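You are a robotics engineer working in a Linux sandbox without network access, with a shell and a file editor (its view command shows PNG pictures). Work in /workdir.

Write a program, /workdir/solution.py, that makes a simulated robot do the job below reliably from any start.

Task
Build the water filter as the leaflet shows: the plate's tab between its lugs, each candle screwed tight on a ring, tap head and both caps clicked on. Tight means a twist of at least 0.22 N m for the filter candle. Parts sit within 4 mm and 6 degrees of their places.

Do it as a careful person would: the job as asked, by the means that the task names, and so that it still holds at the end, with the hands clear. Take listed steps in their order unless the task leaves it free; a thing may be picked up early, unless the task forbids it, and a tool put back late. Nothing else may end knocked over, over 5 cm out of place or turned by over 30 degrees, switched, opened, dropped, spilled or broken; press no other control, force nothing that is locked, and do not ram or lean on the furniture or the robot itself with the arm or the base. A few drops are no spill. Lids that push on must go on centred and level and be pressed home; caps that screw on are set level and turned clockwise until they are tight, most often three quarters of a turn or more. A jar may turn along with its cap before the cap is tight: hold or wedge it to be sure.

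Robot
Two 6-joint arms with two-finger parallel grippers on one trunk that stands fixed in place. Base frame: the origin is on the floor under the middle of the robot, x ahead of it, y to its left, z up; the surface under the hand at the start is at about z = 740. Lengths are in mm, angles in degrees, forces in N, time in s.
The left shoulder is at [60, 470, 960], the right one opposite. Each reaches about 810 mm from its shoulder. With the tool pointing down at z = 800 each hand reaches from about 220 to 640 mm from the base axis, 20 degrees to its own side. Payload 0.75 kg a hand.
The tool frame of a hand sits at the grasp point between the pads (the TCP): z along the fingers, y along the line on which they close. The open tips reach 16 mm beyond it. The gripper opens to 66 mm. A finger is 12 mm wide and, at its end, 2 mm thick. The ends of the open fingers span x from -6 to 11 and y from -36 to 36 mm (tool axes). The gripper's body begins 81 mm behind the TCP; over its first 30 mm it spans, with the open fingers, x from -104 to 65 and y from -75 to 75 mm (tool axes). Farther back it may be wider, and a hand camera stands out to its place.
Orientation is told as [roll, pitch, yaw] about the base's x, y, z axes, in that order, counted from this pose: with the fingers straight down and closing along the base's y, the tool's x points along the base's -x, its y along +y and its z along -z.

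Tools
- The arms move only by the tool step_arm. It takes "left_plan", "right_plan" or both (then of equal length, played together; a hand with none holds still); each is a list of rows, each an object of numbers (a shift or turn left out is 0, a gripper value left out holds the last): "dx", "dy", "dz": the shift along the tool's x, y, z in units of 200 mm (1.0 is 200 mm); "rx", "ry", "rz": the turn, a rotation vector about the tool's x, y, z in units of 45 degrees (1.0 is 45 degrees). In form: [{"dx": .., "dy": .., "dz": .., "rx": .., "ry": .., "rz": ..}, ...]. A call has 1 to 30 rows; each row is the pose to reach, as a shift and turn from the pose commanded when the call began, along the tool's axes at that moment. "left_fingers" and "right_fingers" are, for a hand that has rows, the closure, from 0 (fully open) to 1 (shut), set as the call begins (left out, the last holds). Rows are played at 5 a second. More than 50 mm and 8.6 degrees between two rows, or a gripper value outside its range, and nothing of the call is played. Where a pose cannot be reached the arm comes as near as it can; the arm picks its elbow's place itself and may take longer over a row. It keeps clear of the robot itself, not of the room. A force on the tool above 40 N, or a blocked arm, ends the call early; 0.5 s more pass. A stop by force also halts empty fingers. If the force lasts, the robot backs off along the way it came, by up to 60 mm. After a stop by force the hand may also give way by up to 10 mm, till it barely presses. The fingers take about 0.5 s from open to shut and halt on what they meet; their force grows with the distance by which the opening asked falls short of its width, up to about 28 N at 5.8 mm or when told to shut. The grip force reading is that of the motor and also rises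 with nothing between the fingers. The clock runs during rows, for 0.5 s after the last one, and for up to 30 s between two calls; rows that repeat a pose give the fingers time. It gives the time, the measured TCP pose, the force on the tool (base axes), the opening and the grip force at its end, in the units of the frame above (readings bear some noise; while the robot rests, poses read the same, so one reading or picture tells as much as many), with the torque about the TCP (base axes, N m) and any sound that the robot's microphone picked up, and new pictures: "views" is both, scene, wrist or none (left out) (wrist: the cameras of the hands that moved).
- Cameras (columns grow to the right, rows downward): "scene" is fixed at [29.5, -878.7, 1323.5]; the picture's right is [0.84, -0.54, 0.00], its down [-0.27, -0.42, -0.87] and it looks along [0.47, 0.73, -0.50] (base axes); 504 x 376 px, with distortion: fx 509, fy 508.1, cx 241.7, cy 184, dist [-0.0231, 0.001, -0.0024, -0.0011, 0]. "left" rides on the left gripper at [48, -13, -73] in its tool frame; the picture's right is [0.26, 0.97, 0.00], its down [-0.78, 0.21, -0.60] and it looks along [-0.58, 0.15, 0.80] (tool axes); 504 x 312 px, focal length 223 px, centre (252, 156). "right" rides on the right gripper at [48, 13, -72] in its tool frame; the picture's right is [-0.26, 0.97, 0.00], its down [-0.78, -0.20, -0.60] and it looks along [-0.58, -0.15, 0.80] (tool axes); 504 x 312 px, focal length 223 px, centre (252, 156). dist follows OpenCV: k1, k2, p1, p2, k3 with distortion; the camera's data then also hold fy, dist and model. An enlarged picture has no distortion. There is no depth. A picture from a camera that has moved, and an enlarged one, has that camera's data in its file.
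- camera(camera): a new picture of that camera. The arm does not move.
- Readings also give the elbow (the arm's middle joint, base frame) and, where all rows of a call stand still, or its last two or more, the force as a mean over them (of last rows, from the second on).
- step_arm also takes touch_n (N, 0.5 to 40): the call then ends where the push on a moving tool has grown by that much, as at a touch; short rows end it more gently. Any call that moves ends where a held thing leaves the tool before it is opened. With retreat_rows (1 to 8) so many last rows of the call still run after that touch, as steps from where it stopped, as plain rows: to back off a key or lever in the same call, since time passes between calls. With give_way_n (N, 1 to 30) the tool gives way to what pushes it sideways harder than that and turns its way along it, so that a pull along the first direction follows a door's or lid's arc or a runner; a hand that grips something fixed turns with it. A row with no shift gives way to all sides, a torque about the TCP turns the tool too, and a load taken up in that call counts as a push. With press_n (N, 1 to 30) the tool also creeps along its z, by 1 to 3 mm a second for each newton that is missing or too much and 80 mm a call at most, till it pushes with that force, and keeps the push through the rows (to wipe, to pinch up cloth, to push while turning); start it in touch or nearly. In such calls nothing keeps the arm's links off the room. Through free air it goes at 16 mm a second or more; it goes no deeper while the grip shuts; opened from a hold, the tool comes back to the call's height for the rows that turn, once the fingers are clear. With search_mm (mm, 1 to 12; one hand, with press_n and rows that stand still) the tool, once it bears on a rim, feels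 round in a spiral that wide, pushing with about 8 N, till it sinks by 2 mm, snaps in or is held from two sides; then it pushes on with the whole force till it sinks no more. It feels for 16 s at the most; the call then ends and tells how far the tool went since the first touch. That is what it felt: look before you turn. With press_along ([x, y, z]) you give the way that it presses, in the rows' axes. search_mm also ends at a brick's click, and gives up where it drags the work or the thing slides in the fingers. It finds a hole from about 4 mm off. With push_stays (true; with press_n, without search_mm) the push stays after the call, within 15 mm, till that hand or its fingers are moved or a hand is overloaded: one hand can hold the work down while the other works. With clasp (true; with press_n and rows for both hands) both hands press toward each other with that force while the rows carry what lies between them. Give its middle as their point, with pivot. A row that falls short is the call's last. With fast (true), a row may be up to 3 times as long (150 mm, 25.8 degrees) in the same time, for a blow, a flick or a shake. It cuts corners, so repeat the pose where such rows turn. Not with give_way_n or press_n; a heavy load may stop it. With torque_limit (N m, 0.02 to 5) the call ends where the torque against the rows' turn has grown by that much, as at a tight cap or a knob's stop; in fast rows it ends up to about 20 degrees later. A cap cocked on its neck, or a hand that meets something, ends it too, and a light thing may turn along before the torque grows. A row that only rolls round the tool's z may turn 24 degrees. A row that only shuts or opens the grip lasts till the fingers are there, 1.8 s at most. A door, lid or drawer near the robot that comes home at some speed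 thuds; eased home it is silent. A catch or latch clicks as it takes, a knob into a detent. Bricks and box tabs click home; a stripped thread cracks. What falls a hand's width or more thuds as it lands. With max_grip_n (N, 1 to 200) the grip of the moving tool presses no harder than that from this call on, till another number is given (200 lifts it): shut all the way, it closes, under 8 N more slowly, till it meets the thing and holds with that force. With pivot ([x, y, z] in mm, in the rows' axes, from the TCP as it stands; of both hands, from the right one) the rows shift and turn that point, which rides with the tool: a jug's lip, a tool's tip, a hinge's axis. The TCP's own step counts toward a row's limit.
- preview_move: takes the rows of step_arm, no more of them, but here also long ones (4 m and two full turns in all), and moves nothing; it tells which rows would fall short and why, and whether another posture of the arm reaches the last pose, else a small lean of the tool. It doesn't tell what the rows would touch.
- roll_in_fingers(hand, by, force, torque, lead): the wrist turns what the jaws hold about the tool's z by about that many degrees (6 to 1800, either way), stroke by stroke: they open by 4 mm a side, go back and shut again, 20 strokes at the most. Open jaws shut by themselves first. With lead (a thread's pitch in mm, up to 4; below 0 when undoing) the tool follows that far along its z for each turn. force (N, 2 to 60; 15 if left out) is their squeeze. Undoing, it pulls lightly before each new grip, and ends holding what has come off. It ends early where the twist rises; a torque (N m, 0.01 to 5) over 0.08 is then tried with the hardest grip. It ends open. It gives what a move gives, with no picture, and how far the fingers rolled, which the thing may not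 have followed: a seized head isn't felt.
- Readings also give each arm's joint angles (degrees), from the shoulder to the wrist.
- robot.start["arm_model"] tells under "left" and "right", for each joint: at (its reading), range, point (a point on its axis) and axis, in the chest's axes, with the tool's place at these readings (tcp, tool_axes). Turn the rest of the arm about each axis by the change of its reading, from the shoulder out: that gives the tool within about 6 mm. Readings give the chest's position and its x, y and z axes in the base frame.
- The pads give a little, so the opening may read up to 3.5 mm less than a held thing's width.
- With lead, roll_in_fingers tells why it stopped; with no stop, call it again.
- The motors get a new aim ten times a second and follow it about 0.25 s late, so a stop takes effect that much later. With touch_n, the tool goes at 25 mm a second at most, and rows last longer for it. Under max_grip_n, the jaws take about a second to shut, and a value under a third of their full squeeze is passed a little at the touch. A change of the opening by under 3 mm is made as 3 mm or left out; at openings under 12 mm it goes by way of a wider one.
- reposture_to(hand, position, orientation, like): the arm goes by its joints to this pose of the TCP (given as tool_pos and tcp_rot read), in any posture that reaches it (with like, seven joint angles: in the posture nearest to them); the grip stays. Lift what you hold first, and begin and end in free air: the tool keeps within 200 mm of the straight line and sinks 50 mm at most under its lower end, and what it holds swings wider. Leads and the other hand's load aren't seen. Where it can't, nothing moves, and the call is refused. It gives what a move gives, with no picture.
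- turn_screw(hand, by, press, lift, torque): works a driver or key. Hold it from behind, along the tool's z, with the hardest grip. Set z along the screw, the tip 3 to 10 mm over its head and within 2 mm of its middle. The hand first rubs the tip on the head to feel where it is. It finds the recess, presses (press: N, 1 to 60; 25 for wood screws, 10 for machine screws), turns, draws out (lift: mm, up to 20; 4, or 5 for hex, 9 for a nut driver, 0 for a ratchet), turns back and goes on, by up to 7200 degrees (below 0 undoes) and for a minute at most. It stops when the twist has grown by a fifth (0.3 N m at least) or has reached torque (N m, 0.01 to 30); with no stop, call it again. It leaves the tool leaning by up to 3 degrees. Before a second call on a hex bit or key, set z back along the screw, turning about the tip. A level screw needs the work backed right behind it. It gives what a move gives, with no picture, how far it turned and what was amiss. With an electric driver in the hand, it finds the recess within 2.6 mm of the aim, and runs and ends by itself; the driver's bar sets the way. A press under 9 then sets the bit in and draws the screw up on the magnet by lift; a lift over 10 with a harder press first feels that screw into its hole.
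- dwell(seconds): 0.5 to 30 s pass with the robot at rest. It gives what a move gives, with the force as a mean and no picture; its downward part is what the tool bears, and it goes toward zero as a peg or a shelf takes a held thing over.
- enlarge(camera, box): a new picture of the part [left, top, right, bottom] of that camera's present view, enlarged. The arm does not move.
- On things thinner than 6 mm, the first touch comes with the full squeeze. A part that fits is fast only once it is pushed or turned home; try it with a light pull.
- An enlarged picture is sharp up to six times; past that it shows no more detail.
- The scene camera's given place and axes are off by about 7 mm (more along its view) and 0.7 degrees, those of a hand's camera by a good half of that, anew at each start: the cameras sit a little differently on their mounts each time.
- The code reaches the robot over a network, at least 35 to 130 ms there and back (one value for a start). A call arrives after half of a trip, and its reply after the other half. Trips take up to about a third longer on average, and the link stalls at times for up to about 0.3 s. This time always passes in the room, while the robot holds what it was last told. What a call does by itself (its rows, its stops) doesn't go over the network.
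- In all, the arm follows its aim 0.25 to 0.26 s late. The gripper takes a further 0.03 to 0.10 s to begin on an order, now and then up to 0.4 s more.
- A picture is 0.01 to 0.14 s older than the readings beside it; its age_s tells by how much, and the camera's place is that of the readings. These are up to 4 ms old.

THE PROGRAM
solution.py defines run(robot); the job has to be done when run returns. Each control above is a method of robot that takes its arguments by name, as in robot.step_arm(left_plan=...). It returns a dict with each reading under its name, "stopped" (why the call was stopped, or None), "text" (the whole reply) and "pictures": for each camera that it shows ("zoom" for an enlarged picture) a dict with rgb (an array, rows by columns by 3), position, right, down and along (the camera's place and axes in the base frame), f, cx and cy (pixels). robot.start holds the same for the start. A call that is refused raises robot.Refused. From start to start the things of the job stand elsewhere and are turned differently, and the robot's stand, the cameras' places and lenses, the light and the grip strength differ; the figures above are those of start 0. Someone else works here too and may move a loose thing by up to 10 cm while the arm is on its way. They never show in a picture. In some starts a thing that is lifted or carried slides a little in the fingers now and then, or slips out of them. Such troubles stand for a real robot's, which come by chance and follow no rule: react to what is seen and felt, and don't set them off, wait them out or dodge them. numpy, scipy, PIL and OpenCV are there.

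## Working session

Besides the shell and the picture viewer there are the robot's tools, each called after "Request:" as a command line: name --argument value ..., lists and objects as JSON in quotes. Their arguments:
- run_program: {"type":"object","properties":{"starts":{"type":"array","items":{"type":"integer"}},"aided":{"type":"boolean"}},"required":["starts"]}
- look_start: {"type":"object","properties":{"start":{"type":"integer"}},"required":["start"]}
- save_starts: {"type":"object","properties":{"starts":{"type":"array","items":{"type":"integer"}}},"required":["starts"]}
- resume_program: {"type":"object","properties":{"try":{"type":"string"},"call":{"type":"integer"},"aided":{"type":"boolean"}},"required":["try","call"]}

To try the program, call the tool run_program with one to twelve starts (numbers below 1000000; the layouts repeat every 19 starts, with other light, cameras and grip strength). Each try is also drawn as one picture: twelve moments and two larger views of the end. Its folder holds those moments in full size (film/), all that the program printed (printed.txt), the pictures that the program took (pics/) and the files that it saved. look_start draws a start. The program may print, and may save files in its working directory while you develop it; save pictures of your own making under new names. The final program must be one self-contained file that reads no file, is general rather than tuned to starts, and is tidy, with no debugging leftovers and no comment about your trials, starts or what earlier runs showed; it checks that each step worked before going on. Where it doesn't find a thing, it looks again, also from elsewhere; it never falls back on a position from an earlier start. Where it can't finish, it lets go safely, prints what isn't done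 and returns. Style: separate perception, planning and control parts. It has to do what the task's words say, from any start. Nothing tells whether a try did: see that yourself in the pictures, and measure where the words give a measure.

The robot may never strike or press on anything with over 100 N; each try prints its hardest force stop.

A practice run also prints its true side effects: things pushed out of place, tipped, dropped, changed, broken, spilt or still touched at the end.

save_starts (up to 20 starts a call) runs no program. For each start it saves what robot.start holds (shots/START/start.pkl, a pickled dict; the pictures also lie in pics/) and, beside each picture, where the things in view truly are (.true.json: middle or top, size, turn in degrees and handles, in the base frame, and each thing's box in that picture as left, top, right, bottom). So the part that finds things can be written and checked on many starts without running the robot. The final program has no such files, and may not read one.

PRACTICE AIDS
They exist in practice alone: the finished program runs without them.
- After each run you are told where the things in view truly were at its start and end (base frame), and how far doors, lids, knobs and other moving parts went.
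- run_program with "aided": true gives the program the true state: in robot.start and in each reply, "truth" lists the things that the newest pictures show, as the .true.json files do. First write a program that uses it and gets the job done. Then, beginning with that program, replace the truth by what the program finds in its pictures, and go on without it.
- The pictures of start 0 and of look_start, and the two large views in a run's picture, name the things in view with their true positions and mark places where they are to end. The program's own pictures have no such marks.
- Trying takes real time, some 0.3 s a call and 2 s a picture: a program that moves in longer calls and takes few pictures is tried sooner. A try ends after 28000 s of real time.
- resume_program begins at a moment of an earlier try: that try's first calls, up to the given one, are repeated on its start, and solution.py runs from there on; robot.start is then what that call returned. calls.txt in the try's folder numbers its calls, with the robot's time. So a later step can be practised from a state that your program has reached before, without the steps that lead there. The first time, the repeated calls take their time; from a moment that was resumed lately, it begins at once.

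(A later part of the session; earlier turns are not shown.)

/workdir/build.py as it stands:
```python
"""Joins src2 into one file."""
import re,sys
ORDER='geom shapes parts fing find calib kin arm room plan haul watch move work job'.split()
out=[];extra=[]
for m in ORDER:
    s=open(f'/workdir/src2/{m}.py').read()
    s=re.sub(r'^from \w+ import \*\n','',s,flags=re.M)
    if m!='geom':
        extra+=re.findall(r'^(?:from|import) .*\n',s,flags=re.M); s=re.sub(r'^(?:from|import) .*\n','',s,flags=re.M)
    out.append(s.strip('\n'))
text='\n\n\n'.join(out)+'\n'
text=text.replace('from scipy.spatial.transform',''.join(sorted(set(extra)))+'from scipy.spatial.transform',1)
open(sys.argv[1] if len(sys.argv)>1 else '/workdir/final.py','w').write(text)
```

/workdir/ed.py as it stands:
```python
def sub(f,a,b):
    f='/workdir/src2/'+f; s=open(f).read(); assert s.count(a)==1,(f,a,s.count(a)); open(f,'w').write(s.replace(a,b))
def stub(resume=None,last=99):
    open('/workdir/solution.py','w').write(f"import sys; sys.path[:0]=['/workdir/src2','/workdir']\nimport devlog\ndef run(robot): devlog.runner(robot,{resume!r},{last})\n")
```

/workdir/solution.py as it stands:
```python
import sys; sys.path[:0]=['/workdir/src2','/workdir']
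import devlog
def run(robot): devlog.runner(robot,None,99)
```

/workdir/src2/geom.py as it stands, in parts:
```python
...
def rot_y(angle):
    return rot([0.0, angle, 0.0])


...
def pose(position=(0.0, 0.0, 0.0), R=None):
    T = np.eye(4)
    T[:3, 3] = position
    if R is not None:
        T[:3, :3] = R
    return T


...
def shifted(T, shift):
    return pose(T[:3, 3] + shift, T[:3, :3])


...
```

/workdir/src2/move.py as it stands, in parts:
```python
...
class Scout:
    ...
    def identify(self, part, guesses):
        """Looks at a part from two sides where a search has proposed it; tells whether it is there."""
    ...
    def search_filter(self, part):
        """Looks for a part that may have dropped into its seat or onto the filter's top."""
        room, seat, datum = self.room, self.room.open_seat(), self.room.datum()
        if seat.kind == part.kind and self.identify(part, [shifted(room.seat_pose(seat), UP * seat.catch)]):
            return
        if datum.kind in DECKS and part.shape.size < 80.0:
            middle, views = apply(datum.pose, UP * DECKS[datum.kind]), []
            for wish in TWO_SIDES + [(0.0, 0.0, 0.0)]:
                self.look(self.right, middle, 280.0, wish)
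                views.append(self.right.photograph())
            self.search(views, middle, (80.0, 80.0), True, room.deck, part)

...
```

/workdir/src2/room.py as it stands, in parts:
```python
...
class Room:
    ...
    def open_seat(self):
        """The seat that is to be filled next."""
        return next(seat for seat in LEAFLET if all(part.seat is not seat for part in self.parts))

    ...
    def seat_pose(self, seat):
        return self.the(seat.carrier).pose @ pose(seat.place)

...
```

```bash
cd /workdir; python3 - <<'E'
from ed import *
sub('move.py','''        """Looks for a part that may have dropped into its seat or onto the filter's top."""
        room, seat, datum = self.room, self.room.open_seat(), self.room.datum()
        if seat.kind == part.kind and self.identify(part, [shifted(room.seat_pose(seat), UP * seat.catch)]):
            return
''','''        """Looks for a part that may have dropped into its seat, be cocked in it, or lie on the filter's top."""
        room, seat, datum = self.room, self.room.open_seat(), self.room.datum()
        in_seat = [room.seat_pose(seat) @ T for T in (pose(UP * seat.catch), pose(UP * 0.7 * seat.entry, rot_y(25.0)))]
        if seat.kind == part.kind and self.identify(part, in_seat):
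            return
''')
stub(('063','fail_645'),9)
E
cat solution.py; ls runs/063_start85/*.pkl; cat src2/devlog.py | sed -n 1,128p
```

```text
import sys; sys.path[:0]=['/workdir/src2','/workdir']
import devlog
def run(robot): devlog.runner(robot,('063', 'fail_645'),9)
runs/063_start85/ck00_0.pkl
runs/063_start85/ck01_24.pkl
runs/063_start85/ck02_42.pkl
runs/063_start85/ck03_141.pkl
runs/063_start85/ck04_349.pkl
runs/063_start85/ck05_396.pkl
runs/063_start85/ck06_465.pkl
runs/063_start85/ck07_509.pkl
runs/063_start85/ck08_555.pkl
runs/063_start85/ck09_598.pkl
runs/063_start85/fail_1143.pkl
runs/063_start85/fail_1309.pkl
runs/063_start85/fail_1476.pkl
runs/063_start85/fail_1642.pkl
runs/063_start85/fail_1808.pkl
runs/063_start85/fail_1809.pkl
runs/063_start85/fail_645.pkl
runs/063_start85/fail_811.pkl
runs/063_start85/fail_977.pkl
runs/063_start85/views.pkl
"""Development only: logging patches and the checkpoint runner."""
from job import *
from dev import *
import watch, work, harness, glob, contextlib, traceback, os
N=[0]; PICS=[True]
KIND={id(v):k for k,v in SHAPES.items()}
_best=watch.best_fit
def logged(shape,guesses,view,slack,spread,pivot=None,reach=0.0):
    t=time.process_time(); f=_best(shape,guesses,view,slack,spread,pivot,reach); N[0]+=1; kind=KIND.get(id(shape),'whole')
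    if PICS[0]: cv2.imwrite(f'm{N[0]:03d}{kind[:4].strip()}.jpg',draw(view,[(shape,f.pose)]))
    print(f'  m{N[0]} {"hand " if pivot is not None else ""}{kind} {f.score:.2f}/{f.share:.2f} d',difference(f.pose,guesses[0]),'%.1fs'%(time.process_time()-t))
    return f
watch.best_fit=logged
_glide=Arm.glide
def glide(self,T,step=25.,**o):
    h=self.tool[2,3]; _glide(self,T,step,**o); d=difference(self.tool,T)
    if abs(T[2,3]-h)<9 and ('push' in o or self.force[2]>9): print('    g z %.1f miss'%self.tool[2,3],d,'F',self.force,('push %.0f'%norm(o['push'])) if 'push' in o else '')
Arm.glide=glide
_roll=Arm.roll
def roll(self,a,*r,**o):
    r=_roll(self,a,*r,**o); print('     roll %.0f -> %.1f M %.2f z %.1f'%(a,self.joints[5],self.moment[2],self.tool[2,3]),self.force,r or ''); return r
Arm.roll=roll
def trace(cls,name,fmt=None,after=None):
    old=getattr(cls,name)
    def new(*a,**k):
        t=time.process_time()
        if fmt: print(' >',name,fmt(*a,**k))
        r=old(*a,**k)
        if after: print(' <',name,after(r,*a,**k),'%.0fs'%(time.process_time()-t))
        return r
    setattr(cls,name,new)
import job as J
trace(Job,'identify',None,lambda r,s,p,g:(p.kind,r,len(g),show(g[0]),show(p.pose)))
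trace(Job,'review',lambda s,p:(p.kind,show(p.pose)))
trace(Job,'take_hold',lambda s,a,p,g:(a.side,p.kind,g.family,show(p.pose),'call',a.robot.n),lambda r,s,a,p,g:('open',a.opening))
trace(Job,'set_down',lambda s,a,g:(a.side,show(g.pose)))
trace(Job,'lower',None,lambda r,*a,**k:'%.1f'%r)
trace(Job,'press',None,lambda r,s,a,x:(r,a.sounds))
trace(Arm,'feel_empty_grip',None,lambda r,a:a.empty_opening)
import find
trace(watch,'tab_score',None,lambda r,*a:'%.2f'%r)
trace(Job,'put_away',lambda s,a:a.side); trace(Job,'let_down',lambda s,a:a.side)
trace(J,'next_transfer',None,lambda r,room,arms,b,p,g:r and (r.arm.side,'%.1f'%r.cost,r.grasp.family,r.goal is g))
trace(Lane,'next_drag',None,lambda r,*a:(r[0].side,r[1].family,len(r[2]),show(r[2][-1])))
_heave=Job.heave
def heave(s,arm,poses):
    _heave(s,arm,poses); want=poses[-1]@inverse(arm.grasp.pose); tr=''
    if 'truth' in arm.robot.start:
        tr=[t for t in arm.robot.camera(camera=arm.side)['truth'] if t['name']=='filter tank']
        tr=tr and (difference(true_pose(tr[0]),arm.tool@inverse(arm.grasp.pose))[[0,1,2,5]],tr[0]['tilt'])
    print('    heave miss',difference(arm.tool,poses[-1]),'F',arm.force,'el %.0f open %.1f'%(arm.joints[2],arm.opening),'true slip',tr)
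Job.heave=heave
trace(J,'sits_well',None,lambda r,room,p,seat,fast:('SEATED',p.kind,r,fast,show(inverse(room.seat_pose(seat))@p.pose)))
_hook=Job.hook_in
def hook(s,arm,seat,home):
    def tr(tag):
        T=arm.robot.camera(camera=arm.side).get('truth',[]); b=[t for t in T if t['name']=='filter barrel']; c=[t['centre'] for t in T if t['name']=='filter candle']
        if b and len(c)==3:
            near=unit((place_of(arm.tool)-place_of(arm.tool@arm.in_hand))*[1,1,0]); d=np.array(b[0]['centre'])-np.mean(c,0)
            e=apply(arm.tool@arm.in_hand,SHAPES['barrel'].centre)-place_of(s.room.seat_pose(seat))
            print('    hook',tag,'true near %.1f side %.1f z %.1f tilt'%(d@near,d@np.cross(UP,near),d[2]-11),b[0]['tilt'],'believed %.1f %.1f %.1f'%(e@near,e@np.cross(UP,near),e[2]-68),arm.force)
    tr('before'); _hook(s,arm,seat,home); tr('after')
Job.hook_in=hook
_free=Job.free_hands
def free(s):
    harness.dump(s,'fail_%d.pkl'%s.right.robot.n); _free(s)
Job.free_hands=free
_sweep=Job.sweep
def sweep(s,*a,**k):
    v=_sweep(s,*a,**k)
    if s.room.board is None: pickle.dump(([dict(rgb=x.rgb,f=x.f,cx=x.cx,cy=x.cy,pose=x.pose,hidden=x.hidden) for x in v],s.room.the('tank').pose,s.right.robot.start.get('truth')),open('views.pkl','wb'))
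    return v
Job.sweep=sweep
def compare(job,truth):
    for t in truth:
        k=NAMES.get(t['name'])
        if k is None: continue
        if k=='board':
            if job.room.board is not None: print('   board',show(job.room.board),show(true_pose(t)))
            continue
        c=np.array(t['centre']); mid=lambda p:apply(p.pose,p.shape.hull)
        p=min(job.room.of_kind(k),key=lambda p:norm(p.centre-c)); box=(mid(p).min(0)+mid(p).max(0))/2
        d=(place_of(p.pose)-place_of(true_pose(t))) if t['tilt']<1 else box-c
        print('   %-9s'%k,'LOST' if p.lost else '',d,'lean %.1f true %.1f'%(p.lean,t['tilt']),'yaw err %.1f'%wrap(yaw_of(p.pose)-t['yaw']+90) if k in KEYED else '')
def offsets(job):
    T=job.right.robot.camera(camera='scene').get('truth',[])
    T={(t['name'],tuple(t['centre'])):t for t in T}.values()
    tank=[true_pose(t) for t in T if t['name']=='filter tank']
    if not tank: return
    out=[]
    for t in T:
        k=NAMES.get(t['name'])
        if k in ('plate','barrel','lid','strainer','candle') and t['centre'][2]>900:
            X=inverse(tank[0])@true_pose(t); d=X[:2,3]
            if k=='candle': d=min((d-s[:2] for s in STUDS),key=norm)
            out.append('%s(%.1f %.1f%s)'%(k[:4],*d,' y%.0f'%yaw_of(X) if k=='plate' else ''))
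    B=inverse(job.room.the('tank').pose)@job.room.the('plate').pose
    print('OFFS',*out,'| believed plate (%.1f %.1f y%.1f)'%(*B[:2,3],yaw_of(B)))
_cp=Job.centre_plate
def cp(s,arm,centred):
    print('   before centring',difference(arm.tool,centred)[:3]); offsets(s); _cp(s,arm,centred); print('   after',difference(arm.tool,centred)[:3]); offsets(s)
Job.centre_plate=cp
def runner(robot,resume=None,last=99):
    robot=harness.Counting(robot); first=0
    with open('log.txt','w',buffering=1) as f, contextlib.redirect_stdout(f):
        try:
            if resume:
                start=os.getcwd().split('_')[-1]
                d='/workdir/runs/%s_%s/'%(resume[0],start)
                ck=d+resume[1]+'.pkl' if isinstance(resume[1],str) else glob.glob(d+'ck%02d_*.pkl'%resume[1])[0]
                job=harness.load(ck,robot); robot.n=int(ck[:-4].split('_')[-1])
                first=max(int(c[-30:].split('ck')[1][:2]) for c in glob.glob(d+'ck*.pkl') if int(c[:-4].split('_')[-1])<=robot.n) if isinstance(resume[1],str) else resume[1]
            else: job=Job(robot)
            steps=job.steps()
            if resume and isinstance(resume[1],str):
                once=[1]; st=steps[first][1]
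                def again():
                    if once: raise Setback('resumed%d'%once.pop())
                    st()
                steps[first]=steps[first][0],again
            for k in range(first,len(steps)+1):
                harness.dump(job,f'ck{k:02d}_{robot.n}.pkl'); print('== step',k,steps[k][0] if k<len(steps) else '','call',robot.n,'t',time.process_time()//1)
                if k==3 and 'truth' in robot.start and not resume: compare(job,robot.start['truth'])
                if k in (6,10,13,17): offsets(job)
                if k>=last: break
                if k==len(steps) or not job.persist(*steps[k]): job.withdraw(); print('END',k); break
        except Exception: traceback.print_exc(file=f)
    print(''.join(l for l in open('log.txt') if l.startswith(('While','END')) or 'Error' in l)[:600])
```

Request:
resume_program --try "063_start85" --call 645 --aided true

```text
start 85: the program ran to its end; ended at 1110 s after 0 calls; force stops 0; side effects: none; picture: runs/064_start85/film.png
truly, at the start (base frame, mm): filter tank middle [482.0, 33.0, 848.0], turned -87.0 degrees; candle plate middle [511.0, 240.0, 780.0], turned -87.0 degrees; sealing ring middle [401.0, -86.0, 762.0], turned -87.0 degrees; sealing ring middle [405.0, -156.0, 762.0], turned -87.0 degrees; sealing ring middle [408.0, -226.0, 762.0], turned -87.0 degrees; filter barrel middle [600.0, -166.0, 819.0], turned 170.0 degrees; filter lid middle [354.0, 357.0, 766.0], turned -87.0 degrees; strainer cup middle [506.0, 441.0, 773.0], turned -44.0 degrees; filter candle middle [571.0, -348.0, 776.0], turned 90.0 degrees; filter candle middle [494.0, -337.0, 803.0], turned -87.0 degrees; filter candle middle [399.0, -342.0, 803.0], turned -87.0 degrees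; dust cap middle [326.0, 210.0, 760.0], turned -87.0 degrees; tap head middle [336.0, 120.0, 766.0], turned -87.0 degrees; vent cap middle [333.0, -125.0, 761.0], turned -87.0 degrees; black work board middle [450.0, 31.0, 754.0], turned -87.0 degrees
truly, at the end (base frame, mm): filter tank middle [405.0, -562.0, 837.0], turned -160.0 degrees; candle plate middle [414.0, -592.0, 945.0], turned -160.0 degrees; sealing ring middle [434.0, -644.0, 950.0], turned -162.0 degrees; sealing ring middle [447.0, -565.0, 936.0], turned -125.0 degrees; sealing ring middle [372.0, -593.0, 935.0], turned 115.0 degrees; filter barrel middle [372.0, -832.0, 807.0], turned 172.0 degrees; filter lid middle [354.0, 357.0, 766.0], turned -87.0 degrees; strainer cup middle [506.0, 441.0, 773.0], turned -44.0 degrees; filter candle middle [270.0, -752.0, 791.0], turned -91.0 degrees; filter candle middle [328.0, -206.0, 803.0], turned -57.0 degrees; filter candle middle [399.0, -342.0, 803.0], turned -87.0 degrees; dust cap middle [326.0, 210.0, 760.0], turned -87.0 degrees; tap head middle [373.0, -478.0, 869.0], turned 159.0 degrees; vent cap middle [418.0, -600.0, 971.0], turned -50.0 degrees
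```

```bash
cd /workdir/runs; for s in 89 90; do echo == $s; sed -n '/^== step 5/,/^== step 6/p' 063_start$s/log.txt | grep -v "^  m\|^    g z" | cut -c1-170 | head -70; done
```

```text
== 89
== step 5 fitting the plate call 337 t 118.0
 > review ('plate', '[519.7 138.5 751.9 lean 0.1 yaw 179.3]')
 < tab_score 0.00 0s
 < tab_score 0.02 0s
 < tab_score 0.00 0s
 < next_transfer ('left', '7.8', ('top', 27.0, 20), False) 10s
 > take_hold ('left', 'plate', ('top', 27.0, 20), '[520.0 138.1 752.0 lean 0.1 yaw 179.3]', 'call', 341)
 < take_hold ('open', 13.2) 0s
 > set_down ('left', '[346.6 -75.2 752.0 lean 0.0 yaw 150.0]')
 < lower 0.2 0s
 > review ('plate', '[348.3 -78.9 752.0 lean 0.0 yaw 149.9]')
 < tab_score 0.35 0s
 < tab_score 0.00 0s
 < tab_score 0.01 0s
 < next_transfer ('right', '0.6', ('top', 27.0, 0), True) 1s
 > take_hold ('right', 'plate', ('top', 27.0, 0), '[348.7 -77.5 752.0 lean 0.0 yaw 150.2]', 'call', 369)
 < take_hold ('open', 13.2) 1s
 < lower 8.2 0s
 < lower 8.0 0s
 < lower 8.2 0s
 < lower 8.2 0s
 < lower 4.4 0s
 < lower 8.0 0s
 < lower 4.5 0s
 < lower 7.9 0s
 < lower 7.7 0s
 < lower 3.8 0s
 < lower 8.0 0s
 < lower 7.3 0s
 < lower 7.6 0s
 < lower 3.5 0s
 < lower 3.7 0s
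 < lower 9.1 0s
While fitting the plate: the plate does not go into its place.
 > put_away right
 > set_down ('right', '[523.8 -396.8 752.0 lean 0.0 yaw 0.0]')
 < lower 5.3 0s
 > review ('plate', '[525.8 -397.4 752.0 lean 0.0 yaw -0.1]')
 < tab_score 0.30 0s
 < tab_score 0.00 0s
 < tab_score 0.00 0s
 < next_transfer ('right', '2.2', ('top', 27.0, 0), True) 1s
 > take_hold ('right', 'plate', ('top', 27.0, 0), '[525.7 -397.0 751.4 lean 0.1 yaw -2.6]', 'call', 575)
 < take_hold ('open', 13.2) 1s
 < lower -0.4 0s
 < sits_well ('SEATED', 'plate', True, False, '[-0.2 0.0 -0.5 lean 0.1 yaw 0.0]') 0s
== step 6 fitting the vent cap call 607 t 139.0
== 90
== step 5 fitting the plate call 354 t 118.0
 > review ('plate', '[510.7 183.1 752.2 lean 0.1 yaw -179.4]')
 < tab_score 0.04 0s
 < tab_score 0.02 0s
 < tab_score 0.00 0s
 < next_transfer ('left', '4.9', ('top', 27.0, 10), False) 8s
 > take_hold ('left', 'plate', ('top', 27.0, 10), '[510.5 183.1 752.0 lean 0.0 yaw -179.4]', 'call', 358)
 < take_hold ('open', 13.3) 1s
 > set_down ('left', '[341.3 -33.6 752.0 lean 0.0 yaw 150.0]')
 < lower -0.2 0s
 > review ('plate', '[342.5 -35.6 752.0 lean 0.0 yaw 150.0]')
 < tab_score 0.36 0s
 < tab_score 0.00 0s
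 < tab_score 0.02 0s
 < next_transfer ('right', '0.4', ('top', 27.0, 0), True) 1s
 > take_hold ('right', 'plate', ('top', 27.0, 0), '[341.4 -35.1 751.9 lean 0.0 yaw 150.0]', 'call', 384)
 < take_hold ('open', 13.3) 1s
 < lower 8.8 0s
 < lower 8.6 0s
 < lower 8.9 0s
 < lower 8.8 0s
 < lower 5.1 0s
 < lower 8.4 0s
 < lower 5.0 0s
 < lower 8.7 0s
 < lower 8.6 0s
 < lower 8.6 0s
 < lower 9.1 0s
 < lower 8.9 0s
 < lower 8.6 0s
 < lower 4.9 0s
 < lower 5.0 0s
 < lower 8.4 0s
While fitting the plate: the plate does not go into its place.
 > put_away right
 > set_down ('right', '[532.7 -332.8 752.0 lean 0.0 yaw 0.0]')
 < lower 8.4 0s
 > review ('plate', '[533.3 -332.3 752.0 lean 0.0 yaw -0.1]')
 < tab_score 0.30 0s
 < tab_score 0.00 0s
 < tab_score 0.00 0s
 < next_transfer ('right', '2.1', ('top', 27.0, 0), True) 0s
 > take_hold ('right', 'plate', ('top', 27.0, 0), '[533.2 -332.3 751.5 lean 0.1 yaw -2.7]', 'call', 582)
 < take_hold ('open', 13.3) 0s
While fitting the plate: the right arm stopped: stopped in row 6 (right hand): the held thing left the tool; the commanded pose is now the measured one.
 < tab_score 0.30 0s
 < tab_score 0.00 0s
 < tab_score 0.00 0s
 < tab_score 0.30 0s
 < identify ('plate', True, 1, '[538.8 -328.2 752.0 lean 0.0 yaw 0.0]', '[537.2 -331.3 751.6 lean 0.1 yaw 2.3]') 1s
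 > review ('plate', '[537.2 -331.3 751.6 lean 0.1 yaw 2.3]')
 < tab_score 0.34 0s
 < tab_score 0.00 0s
 < tab_score 0.00 0s
 < next_transfer ('right', '2.0', ('top', 27.0, 0), True) 1s
 > take_hold ('right', 'plate', ('top', 27.0, 0), '[537.0 -331.4 751.6 lean 0.1 yaw 2.3]', 'call', 612)
 < take_hold ('open', 13.3) 1s
 < lower -0.3 0s
 < sits_well ('SEATED', 'plate', True, False, '[-0.5 -1.2 -0.1 lean 0.0 yaw 0.1]') 0s
== step 6 fitting the vent cap call 649 t 140.0
```

```bash
cd /workdir; python3 -c "
from ed import *
stub(('063','fail_645'),10)"; grep -n "in_seat" src2/move.py; cd runs; for s in 89 90; do echo == $s; sed -n '/^== step 5/,/^While/p' 063_start$s/log.txt | awk '/take_hold \(.right/{f=1} f' | cut -c1-150 | head -48; done
```

```text
194:        in_seat = [room.seat_pose(seat) @ T for T in (pose(UP * seat.catch), pose(UP * 0.7 * seat.entry, rot_y(25.0)))]
195:        if seat.kind == part.kind and self.identify(part, in_seat):
== 89
 > take_hold ('right', 'plate', ('top', 27.0, 0), '[348.7 -77.5 752.0 lean 0.0 yaw 150.2]', 'call', 369)
  m139 plate 0.72/0.65 d [-0.2 -0.4 -0.1  0.   0.1  0.2] 0.1s
  m140 plate 0.69/0.56 d [-0.3  0.1  0.1  0.   0.2  0.1] 0.1s
  m141 plate 0.72/0.38 d [-0.3 -0.4  0.1  0.1  0.   0.3] 0.1s
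 < take_hold ('open', 13.2) 1s
  m142 hand plate 0.77/0.13 d [-0.2 -0.2  0.8  0.   0.   0. ] 0.1s
  m143 hand plate 0.34/0.14 d [-1.4  2.2 -0.4  3.   0.2 -1.4] 0.1s
  m144 hand plate 0.43/0.14 d [-0.2  2.2 -0.   2.4 -1.1  0.5] 0.1s
    g z 969.2 miss [ 0.4 -0.5  1.7 -0.2 -0.3  0.3] F [ 4.  -3.8  9.6] 
    g z 968.8 miss [ 0.3 -0.5  3.8 -0.2 -0.3  0.2] F [ 1.8 -1.8 10.1] 
    g z 967.3 miss [ 0.5 -1.   4.8 -0.3 -0.4  0.1] F [ 3.8 -2.2 13.9] 
 < lower 8.2 0s
  m145 hand plate 0.51/0.13 d [-1.9  2.8  0.1  3.6 -1.4 -1.3] 0.1s
    g z 967.1 miss [ 1.1 -0.8  4.1 -0.3 -0.5  0.1] F [ 3.6 -2.6 14. ] 
 < lower 8.0 0s
  m146 hand plate 0.50/0.14 d [-2.   2.8  0.1  3.6 -1.1 -1.4] 0.1s
    g z 968.5 miss [ 0.8 -0.3  2.7 -0.1 -0.4  0. ] F [ 2.1 -1.6  9.2] 
    g z 967.3 miss [ 0.6 -0.5  4.  -0.1 -0.5 -0.1] F [ 4.3 -4.5 13.9] 
 < lower 8.2 0s
  m147 hand plate 0.41/0.12 d [-1.5  2.9  0.2  3.5 -0.4  0.3] 0.1s
    g z 968.3 miss [-0.  -0.4  2.5 -0.1 -0.1  0.2] F [ 2.8 -3.6  9.3] 
    g z 967.3 miss [ 0.1 -0.3  4.1 -0.2 -0.2  0.1] F [ 2.6 -2.2 13.1] 
 < lower 8.2 0s
  m148 hand plate 0.45/0.13 d [-1.9  2.1 -1.   3.  -0.5 -1.3] 0.1s
    g z 963.7 miss [ 0.1 -0.5  2.4 -0.1 -0.2 -0.1] F [ 1.9 -2.4 11.3] 
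    g z 963.5 miss [ 0.2 -0.6  4.8 -0.2 -0.3 -0.1] F [ 5.3 -5.  16.9] 
 < lower 4.4 0s
  m149 hand plate 0.50/0.13 d [-1.4  2.3  0.2  3.  -1.6 -1.3] 0.1s
    g z 967.1 miss [ 0.4 -0.6  4.9 -0.2 -0.3 -0. ] F [ 3.  -4.5 14.9] 
 < lower 8.0 0s
  m150 hand plate 0.42/0.12 d [-1.8  2.8  0.4  3.6 -0.5  0.4] 0.1s
    g z 963.6 miss [ 0.4 -0.7  2.9 -0.3 -0.2 -0. ] F [ 4.2 -3.2 10.4] 
 < lower 4.5 0s
  m151 hand plate 0.32/0.16 d [-1.6  0.7 -3.4  0.8  0.7  0.5] 0.1s
    g z 967.0 miss [ 0.3 -0.5  5.  -0.3 -0.4 -0. ] F [ 4.1 -4.3 14.5] 
 < lower 7.9 0s
  m152 hand plate 0.38/0.13 d [-0.3  2.5  0.5  3.8  0.5 -0.3] 0.1s
    g z 969.1 miss [-0.1 -0.4  3.  -0.   0.   0. ] F [ 2.4 -3.  10.1] 
    g z 967.8 miss [-0.5 -0.6  4.2 -0.  -0.1 -0.5] F [ 2.  -2.2 11.2] 
    g z 966.8 miss [-0.7 -1.   5.8 -0.2 -0.4 -0.2] F [ 5.3 -5.5 18. ] 
 < lower 7.7 0s
  m153 hand plate 0.31/0.14 d [-0.9  1.9 -2.4  2.   0.8  0.6] 0.1s
    g z 968.1 miss [ 1.  -0.5  2.6 -0.3 -0.4  0.2] F [ 7.1 -3.7  9.5] 
    g z 966.0 miss [ 1.5 -0.   3.  -0.4 -0.6 -0. ] F [ 5.2 -2.4  9.2] 
    g z 962.8 miss [ 1.4 -0.1  7.3 -0.3 -0.7  0. ] F [-0.6  1.9 13.8] 
 < lower 3.8 0s
  m154 hand plate 0.42/0.13 d [-1.6  2.4  0.8  3.1 -1.1  0.2] 0.1s
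    g z 968.0 miss [ 0.1 -0.8  3.1 -0.1 -0.3 -0.2] F [ 2.2 -2.2  9.1] 
== 90
 > take_hold ('right', 'plate', ('top', 27.0, 0), '[341.4 -35.1 751.9 lean 0.0 yaw 150.0]', 'call', 384)
  m141 plate 0.73/0.66 d [-0.2  0.2  0.2  0.   0.1  0.1] 0.1s
  m142 plate 0.71/0.59 d [-0.1 -0.   0.3  0.1  0.1  0.2] 0.2s
  m143 plate 0.73/0.41 d [0.  0.2 0.2 0.  0.1 0.3] 0.1s
 < take_hold ('open', 13.3) 1s
  m144 hand plate 0.81/0.12 d [ 0.3  0.1 -0.   0.2 -0.3  0. ] 0.1s
  m145 hand plate 0.32/0.15 d [-0.5  0.6 -3.3  1.3  0.4 -1.3] 0.1s
  m146 hand plate 0.48/0.15 d [ 0.3  0.4 -3.8  0.9 -1.4 -1.5] 0.2s
    g z 966.8 miss [ 0.2 -0.2  5.4 -0.2 -0.3  0.1] F [ 2.3 -1.9 14.4] 
 < lower 8.8 0s
  m147 hand plate 0.21/0.14 d [ 0.1  0.5 -1.6 -0.2 -2.7 -0.1] 0.1s
    g z 966.9 miss [ 0.2 -0.4  0.4  0.  -0.3  0. ] F [ 4.6 -3.6  9.2] 
    g z 966.6 miss [ 0.4 -0.6  2.6 -0.  -0.5  0. ] F [-0.9 -2.1 11.7] 
    g z 966.6 miss [ 0.5 -0.6  5.1 -0.  -0.5  0. ] F [ 3.4 -2.8 16.7] 
 < lower 8.6 0s
  m148 hand plate 0.54/0.13 d [-0.   2.7 -0.6  3.2 -1.3  0. ] 0.1s
    g z 967.0 miss [ 0.3 -0.5  0.8 -0.1 -0.3  0.1] F [ 3.  -3.7 10.6] 
    g z 966.9 miss [ 0.4 -0.6  3.2 -0.1 -0.3  0.1] F [ 2.3 -3.3 13.5] 
 < lower 8.9 0s
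  m149 hand plate 0.50/0.13 d [-0.   2.7 -0.6  3.2 -1.  -0.1] 0.1s
    g z 967.0 miss [ 0.2 -0.4  4.4 -0.1 -0.3  0.1] F [-1.  -1.1 10.3] 
    g z 966.8 miss [ 0.7 -0.6  6.7 -0.2 -0.5  0.1] F [ 1.9 -4.4 18.1] 
 < lower 8.8 0s
  m150 hand plate 0.54/0.13 d [-0.3  2.8 -0.5  3.4 -0.5  0.1] 0.1s
    g z 963.0 miss [ 0.5 -0.4  3.2 -0.  -0.1  0. ] F [ 2.7 -2.1 13.5] 
 < lower 5.1 0s
  m151 hand plate 0.48/0.15 d [-0.2  0.4 -3.9  0.9 -0.8 -1.6] 0.1s
    g z 966.4 miss [ 0.4 -0.4  5.2 -0.2 -0.5  0. ] F [ 5.6 -4.5 18.1] 
 < lower 8.4 0s
  m152 hand plate 0.55/0.12 d [-0.   2.7 -0.4  3.3 -0.8  0.5] 0.1s
    g z 963.0 miss [ 0.1 -0.7  4.3 -0.3 -0.4  0. ] F [ 5.4 -4.2 17.3] 
 < lower 5.0 0s
  m153 hand plate 0.47/0.15 d [-0.3  0.4 -4.1  1.  -0.5 -1.9] 0.1s
    g z 967.1 miss [ 0.5 -0.7  3.  -0.1 -0.3  0.1] F [ 0.7 -2.5  9.1] 
    g z 966.7 miss [ 0.8 -0.9  5.1 -0.2 -0.4  0.1] F [ 1.2 -3.  14.6] 
 < lower 8.7 0s
  m154 hand plate 0.53/0.13 d [-0.1  2.7 -0.4  3.2 -1.   0.2] 0.1s
    g z 966.7 miss [-1.1 -0.6  2.2 -0.  -0.  -0.2] F [ 4.9 -4.2 16.4] 
    g z 966.6 miss [-1.  -0.7  4.6 -0.2 -0.2 -0.1] F [ 1.6 -4.1 18.9] 
 < lower 8.6 0s
  m155 hand plate 0.21/0.14 d [ 0.3  0.2 -2.4 -0.4 -2.5  0.2] 0.1s
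    g z 967.2 miss [ 1.2 -0.3  3.2 -0.1 -0.4  0.2] F [ 3.2 -2.3  9.5] 
    g z 966.6 miss [ 1.5 -0.6  5.  -0.2 -0.6  0.1] F [ 5.8 -3.1 17.7] 
 < lower 8.6 0s
  m156 hand plate 0.52/0.12 d [-0.3  2.8 -0.4  3.4 -0.4  0.7] 0.1s
    g z 967.1 miss [ 1.  -1.1  3.3 -0.3 -0.6  0. ] F [ 5.4 -4.9 14. ] 
 < lower 9.1 0s
  m157 hand plate 0.56/0.13 d [-0.6  2.8 -0.5  3.5 -0.3  0.5] 0.1s
```

Request:
resume_program --try "063_start85" --call 645 --aided true

```text
start 85: the program ran to its end; ended at 1175 s after 45 calls; force stops 0; side effects: none; picture: runs/065_start85/film.png
truly, at the start (base frame, mm): filter tank middle [482.0, 33.0, 848.0], turned -87.0 degrees; candle plate middle [511.0, 240.0, 780.0], turned -87.0 degrees; sealing ring middle [401.0, -86.0, 762.0], turned -87.0 degrees; sealing ring middle [405.0, -156.0, 762.0], turned -87.0 degrees; sealing ring middle [408.0, -226.0, 762.0], turned -87.0 degrees; filter barrel middle [600.0, -166.0, 819.0], turned 170.0 degrees; filter lid middle [354.0, 357.0, 766.0], turned -87.0 degrees; strainer cup middle [506.0, 441.0, 773.0], turned -44.0 degrees; filter candle middle [571.0, -348.0, 776.0], turned 90.0 degrees; filter candle middle [494.0, -337.0, 803.0], turned -87.0 degrees; filter candle middle [399.0, -342.0, 803.0], turned -87.0 degrees; dust cap middle [326.0, 210.0, 760.0], turned -87.0 degrees; tap head middle [336.0, 120.0, 766.0], turned -87.0 degrees; vent cap middle [333.0, -125.0, 761.0], turned -87.0 degrees; black work board middle [450.0, 31.0, 754.0], turned -87.0 degrees
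truly, at the end (base frame, mm): filter tank middle [405.0, -562.0, 837.0], turned -160.0 degrees; candle plate middle [416.0, -591.0, 945.0], turned -159.0 degrees; sealing ring middle [436.0, -643.0, 935.0], turned -149.0 degrees; sealing ring middle [449.0, -565.0, 936.0], turned -125.0 degrees; sealing ring middle [374.0, -593.0, 935.0], turned 115.0 degrees; filter barrel middle [372.0, -832.0, 807.0], turned 172.0 degrees; filter lid middle [354.0, 357.0, 766.0], turned -87.0 degrees; strainer cup middle [506.0, 441.0, 773.0], turned -44.0 degrees; filter candle middle [270.0, -752.0, 791.0], turned -91.0 degrees; filter candle middle [328.0, -206.0, 803.0], turned -57.0 degrees; filter candle middle [399.0, -342.0, 803.0], turned -87.0 degrees; dust cap middle [326.0, 210.0, 760.0], turned -87.0 degrees; tap head middle [373.0, -478.0, 869.0], turned 159.0 degrees; vent cap middle [419.0, -600.0, 971.0], turned -50.0 degrees
While fitting the ring: resumed1.
```

```bash
cd /workdir; python3 build.py solution.py; python3 lint.py solution.py; awk 'length>120' solution.py; wc -l solution.py; grep -n "import\|open(\|truth" solution.py | grep -v "arm.open\|self.open\|def open"; cp solution.py built_1800.py
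```

```text
unused def run
unused arg edges _eye
unused arg edges _spacing
stored only set()
dups []
2889 solution.py
9:import contextlib
10:import copy
11:import functools
12:import itertools
14:import cv2
15:import numpy as np
16:from scipy.ndimage import gaussian_filter1d
17:from scipy.sparse import csgraph, csr_matrix
18:from scipy.spatial.transform import Rotation
```

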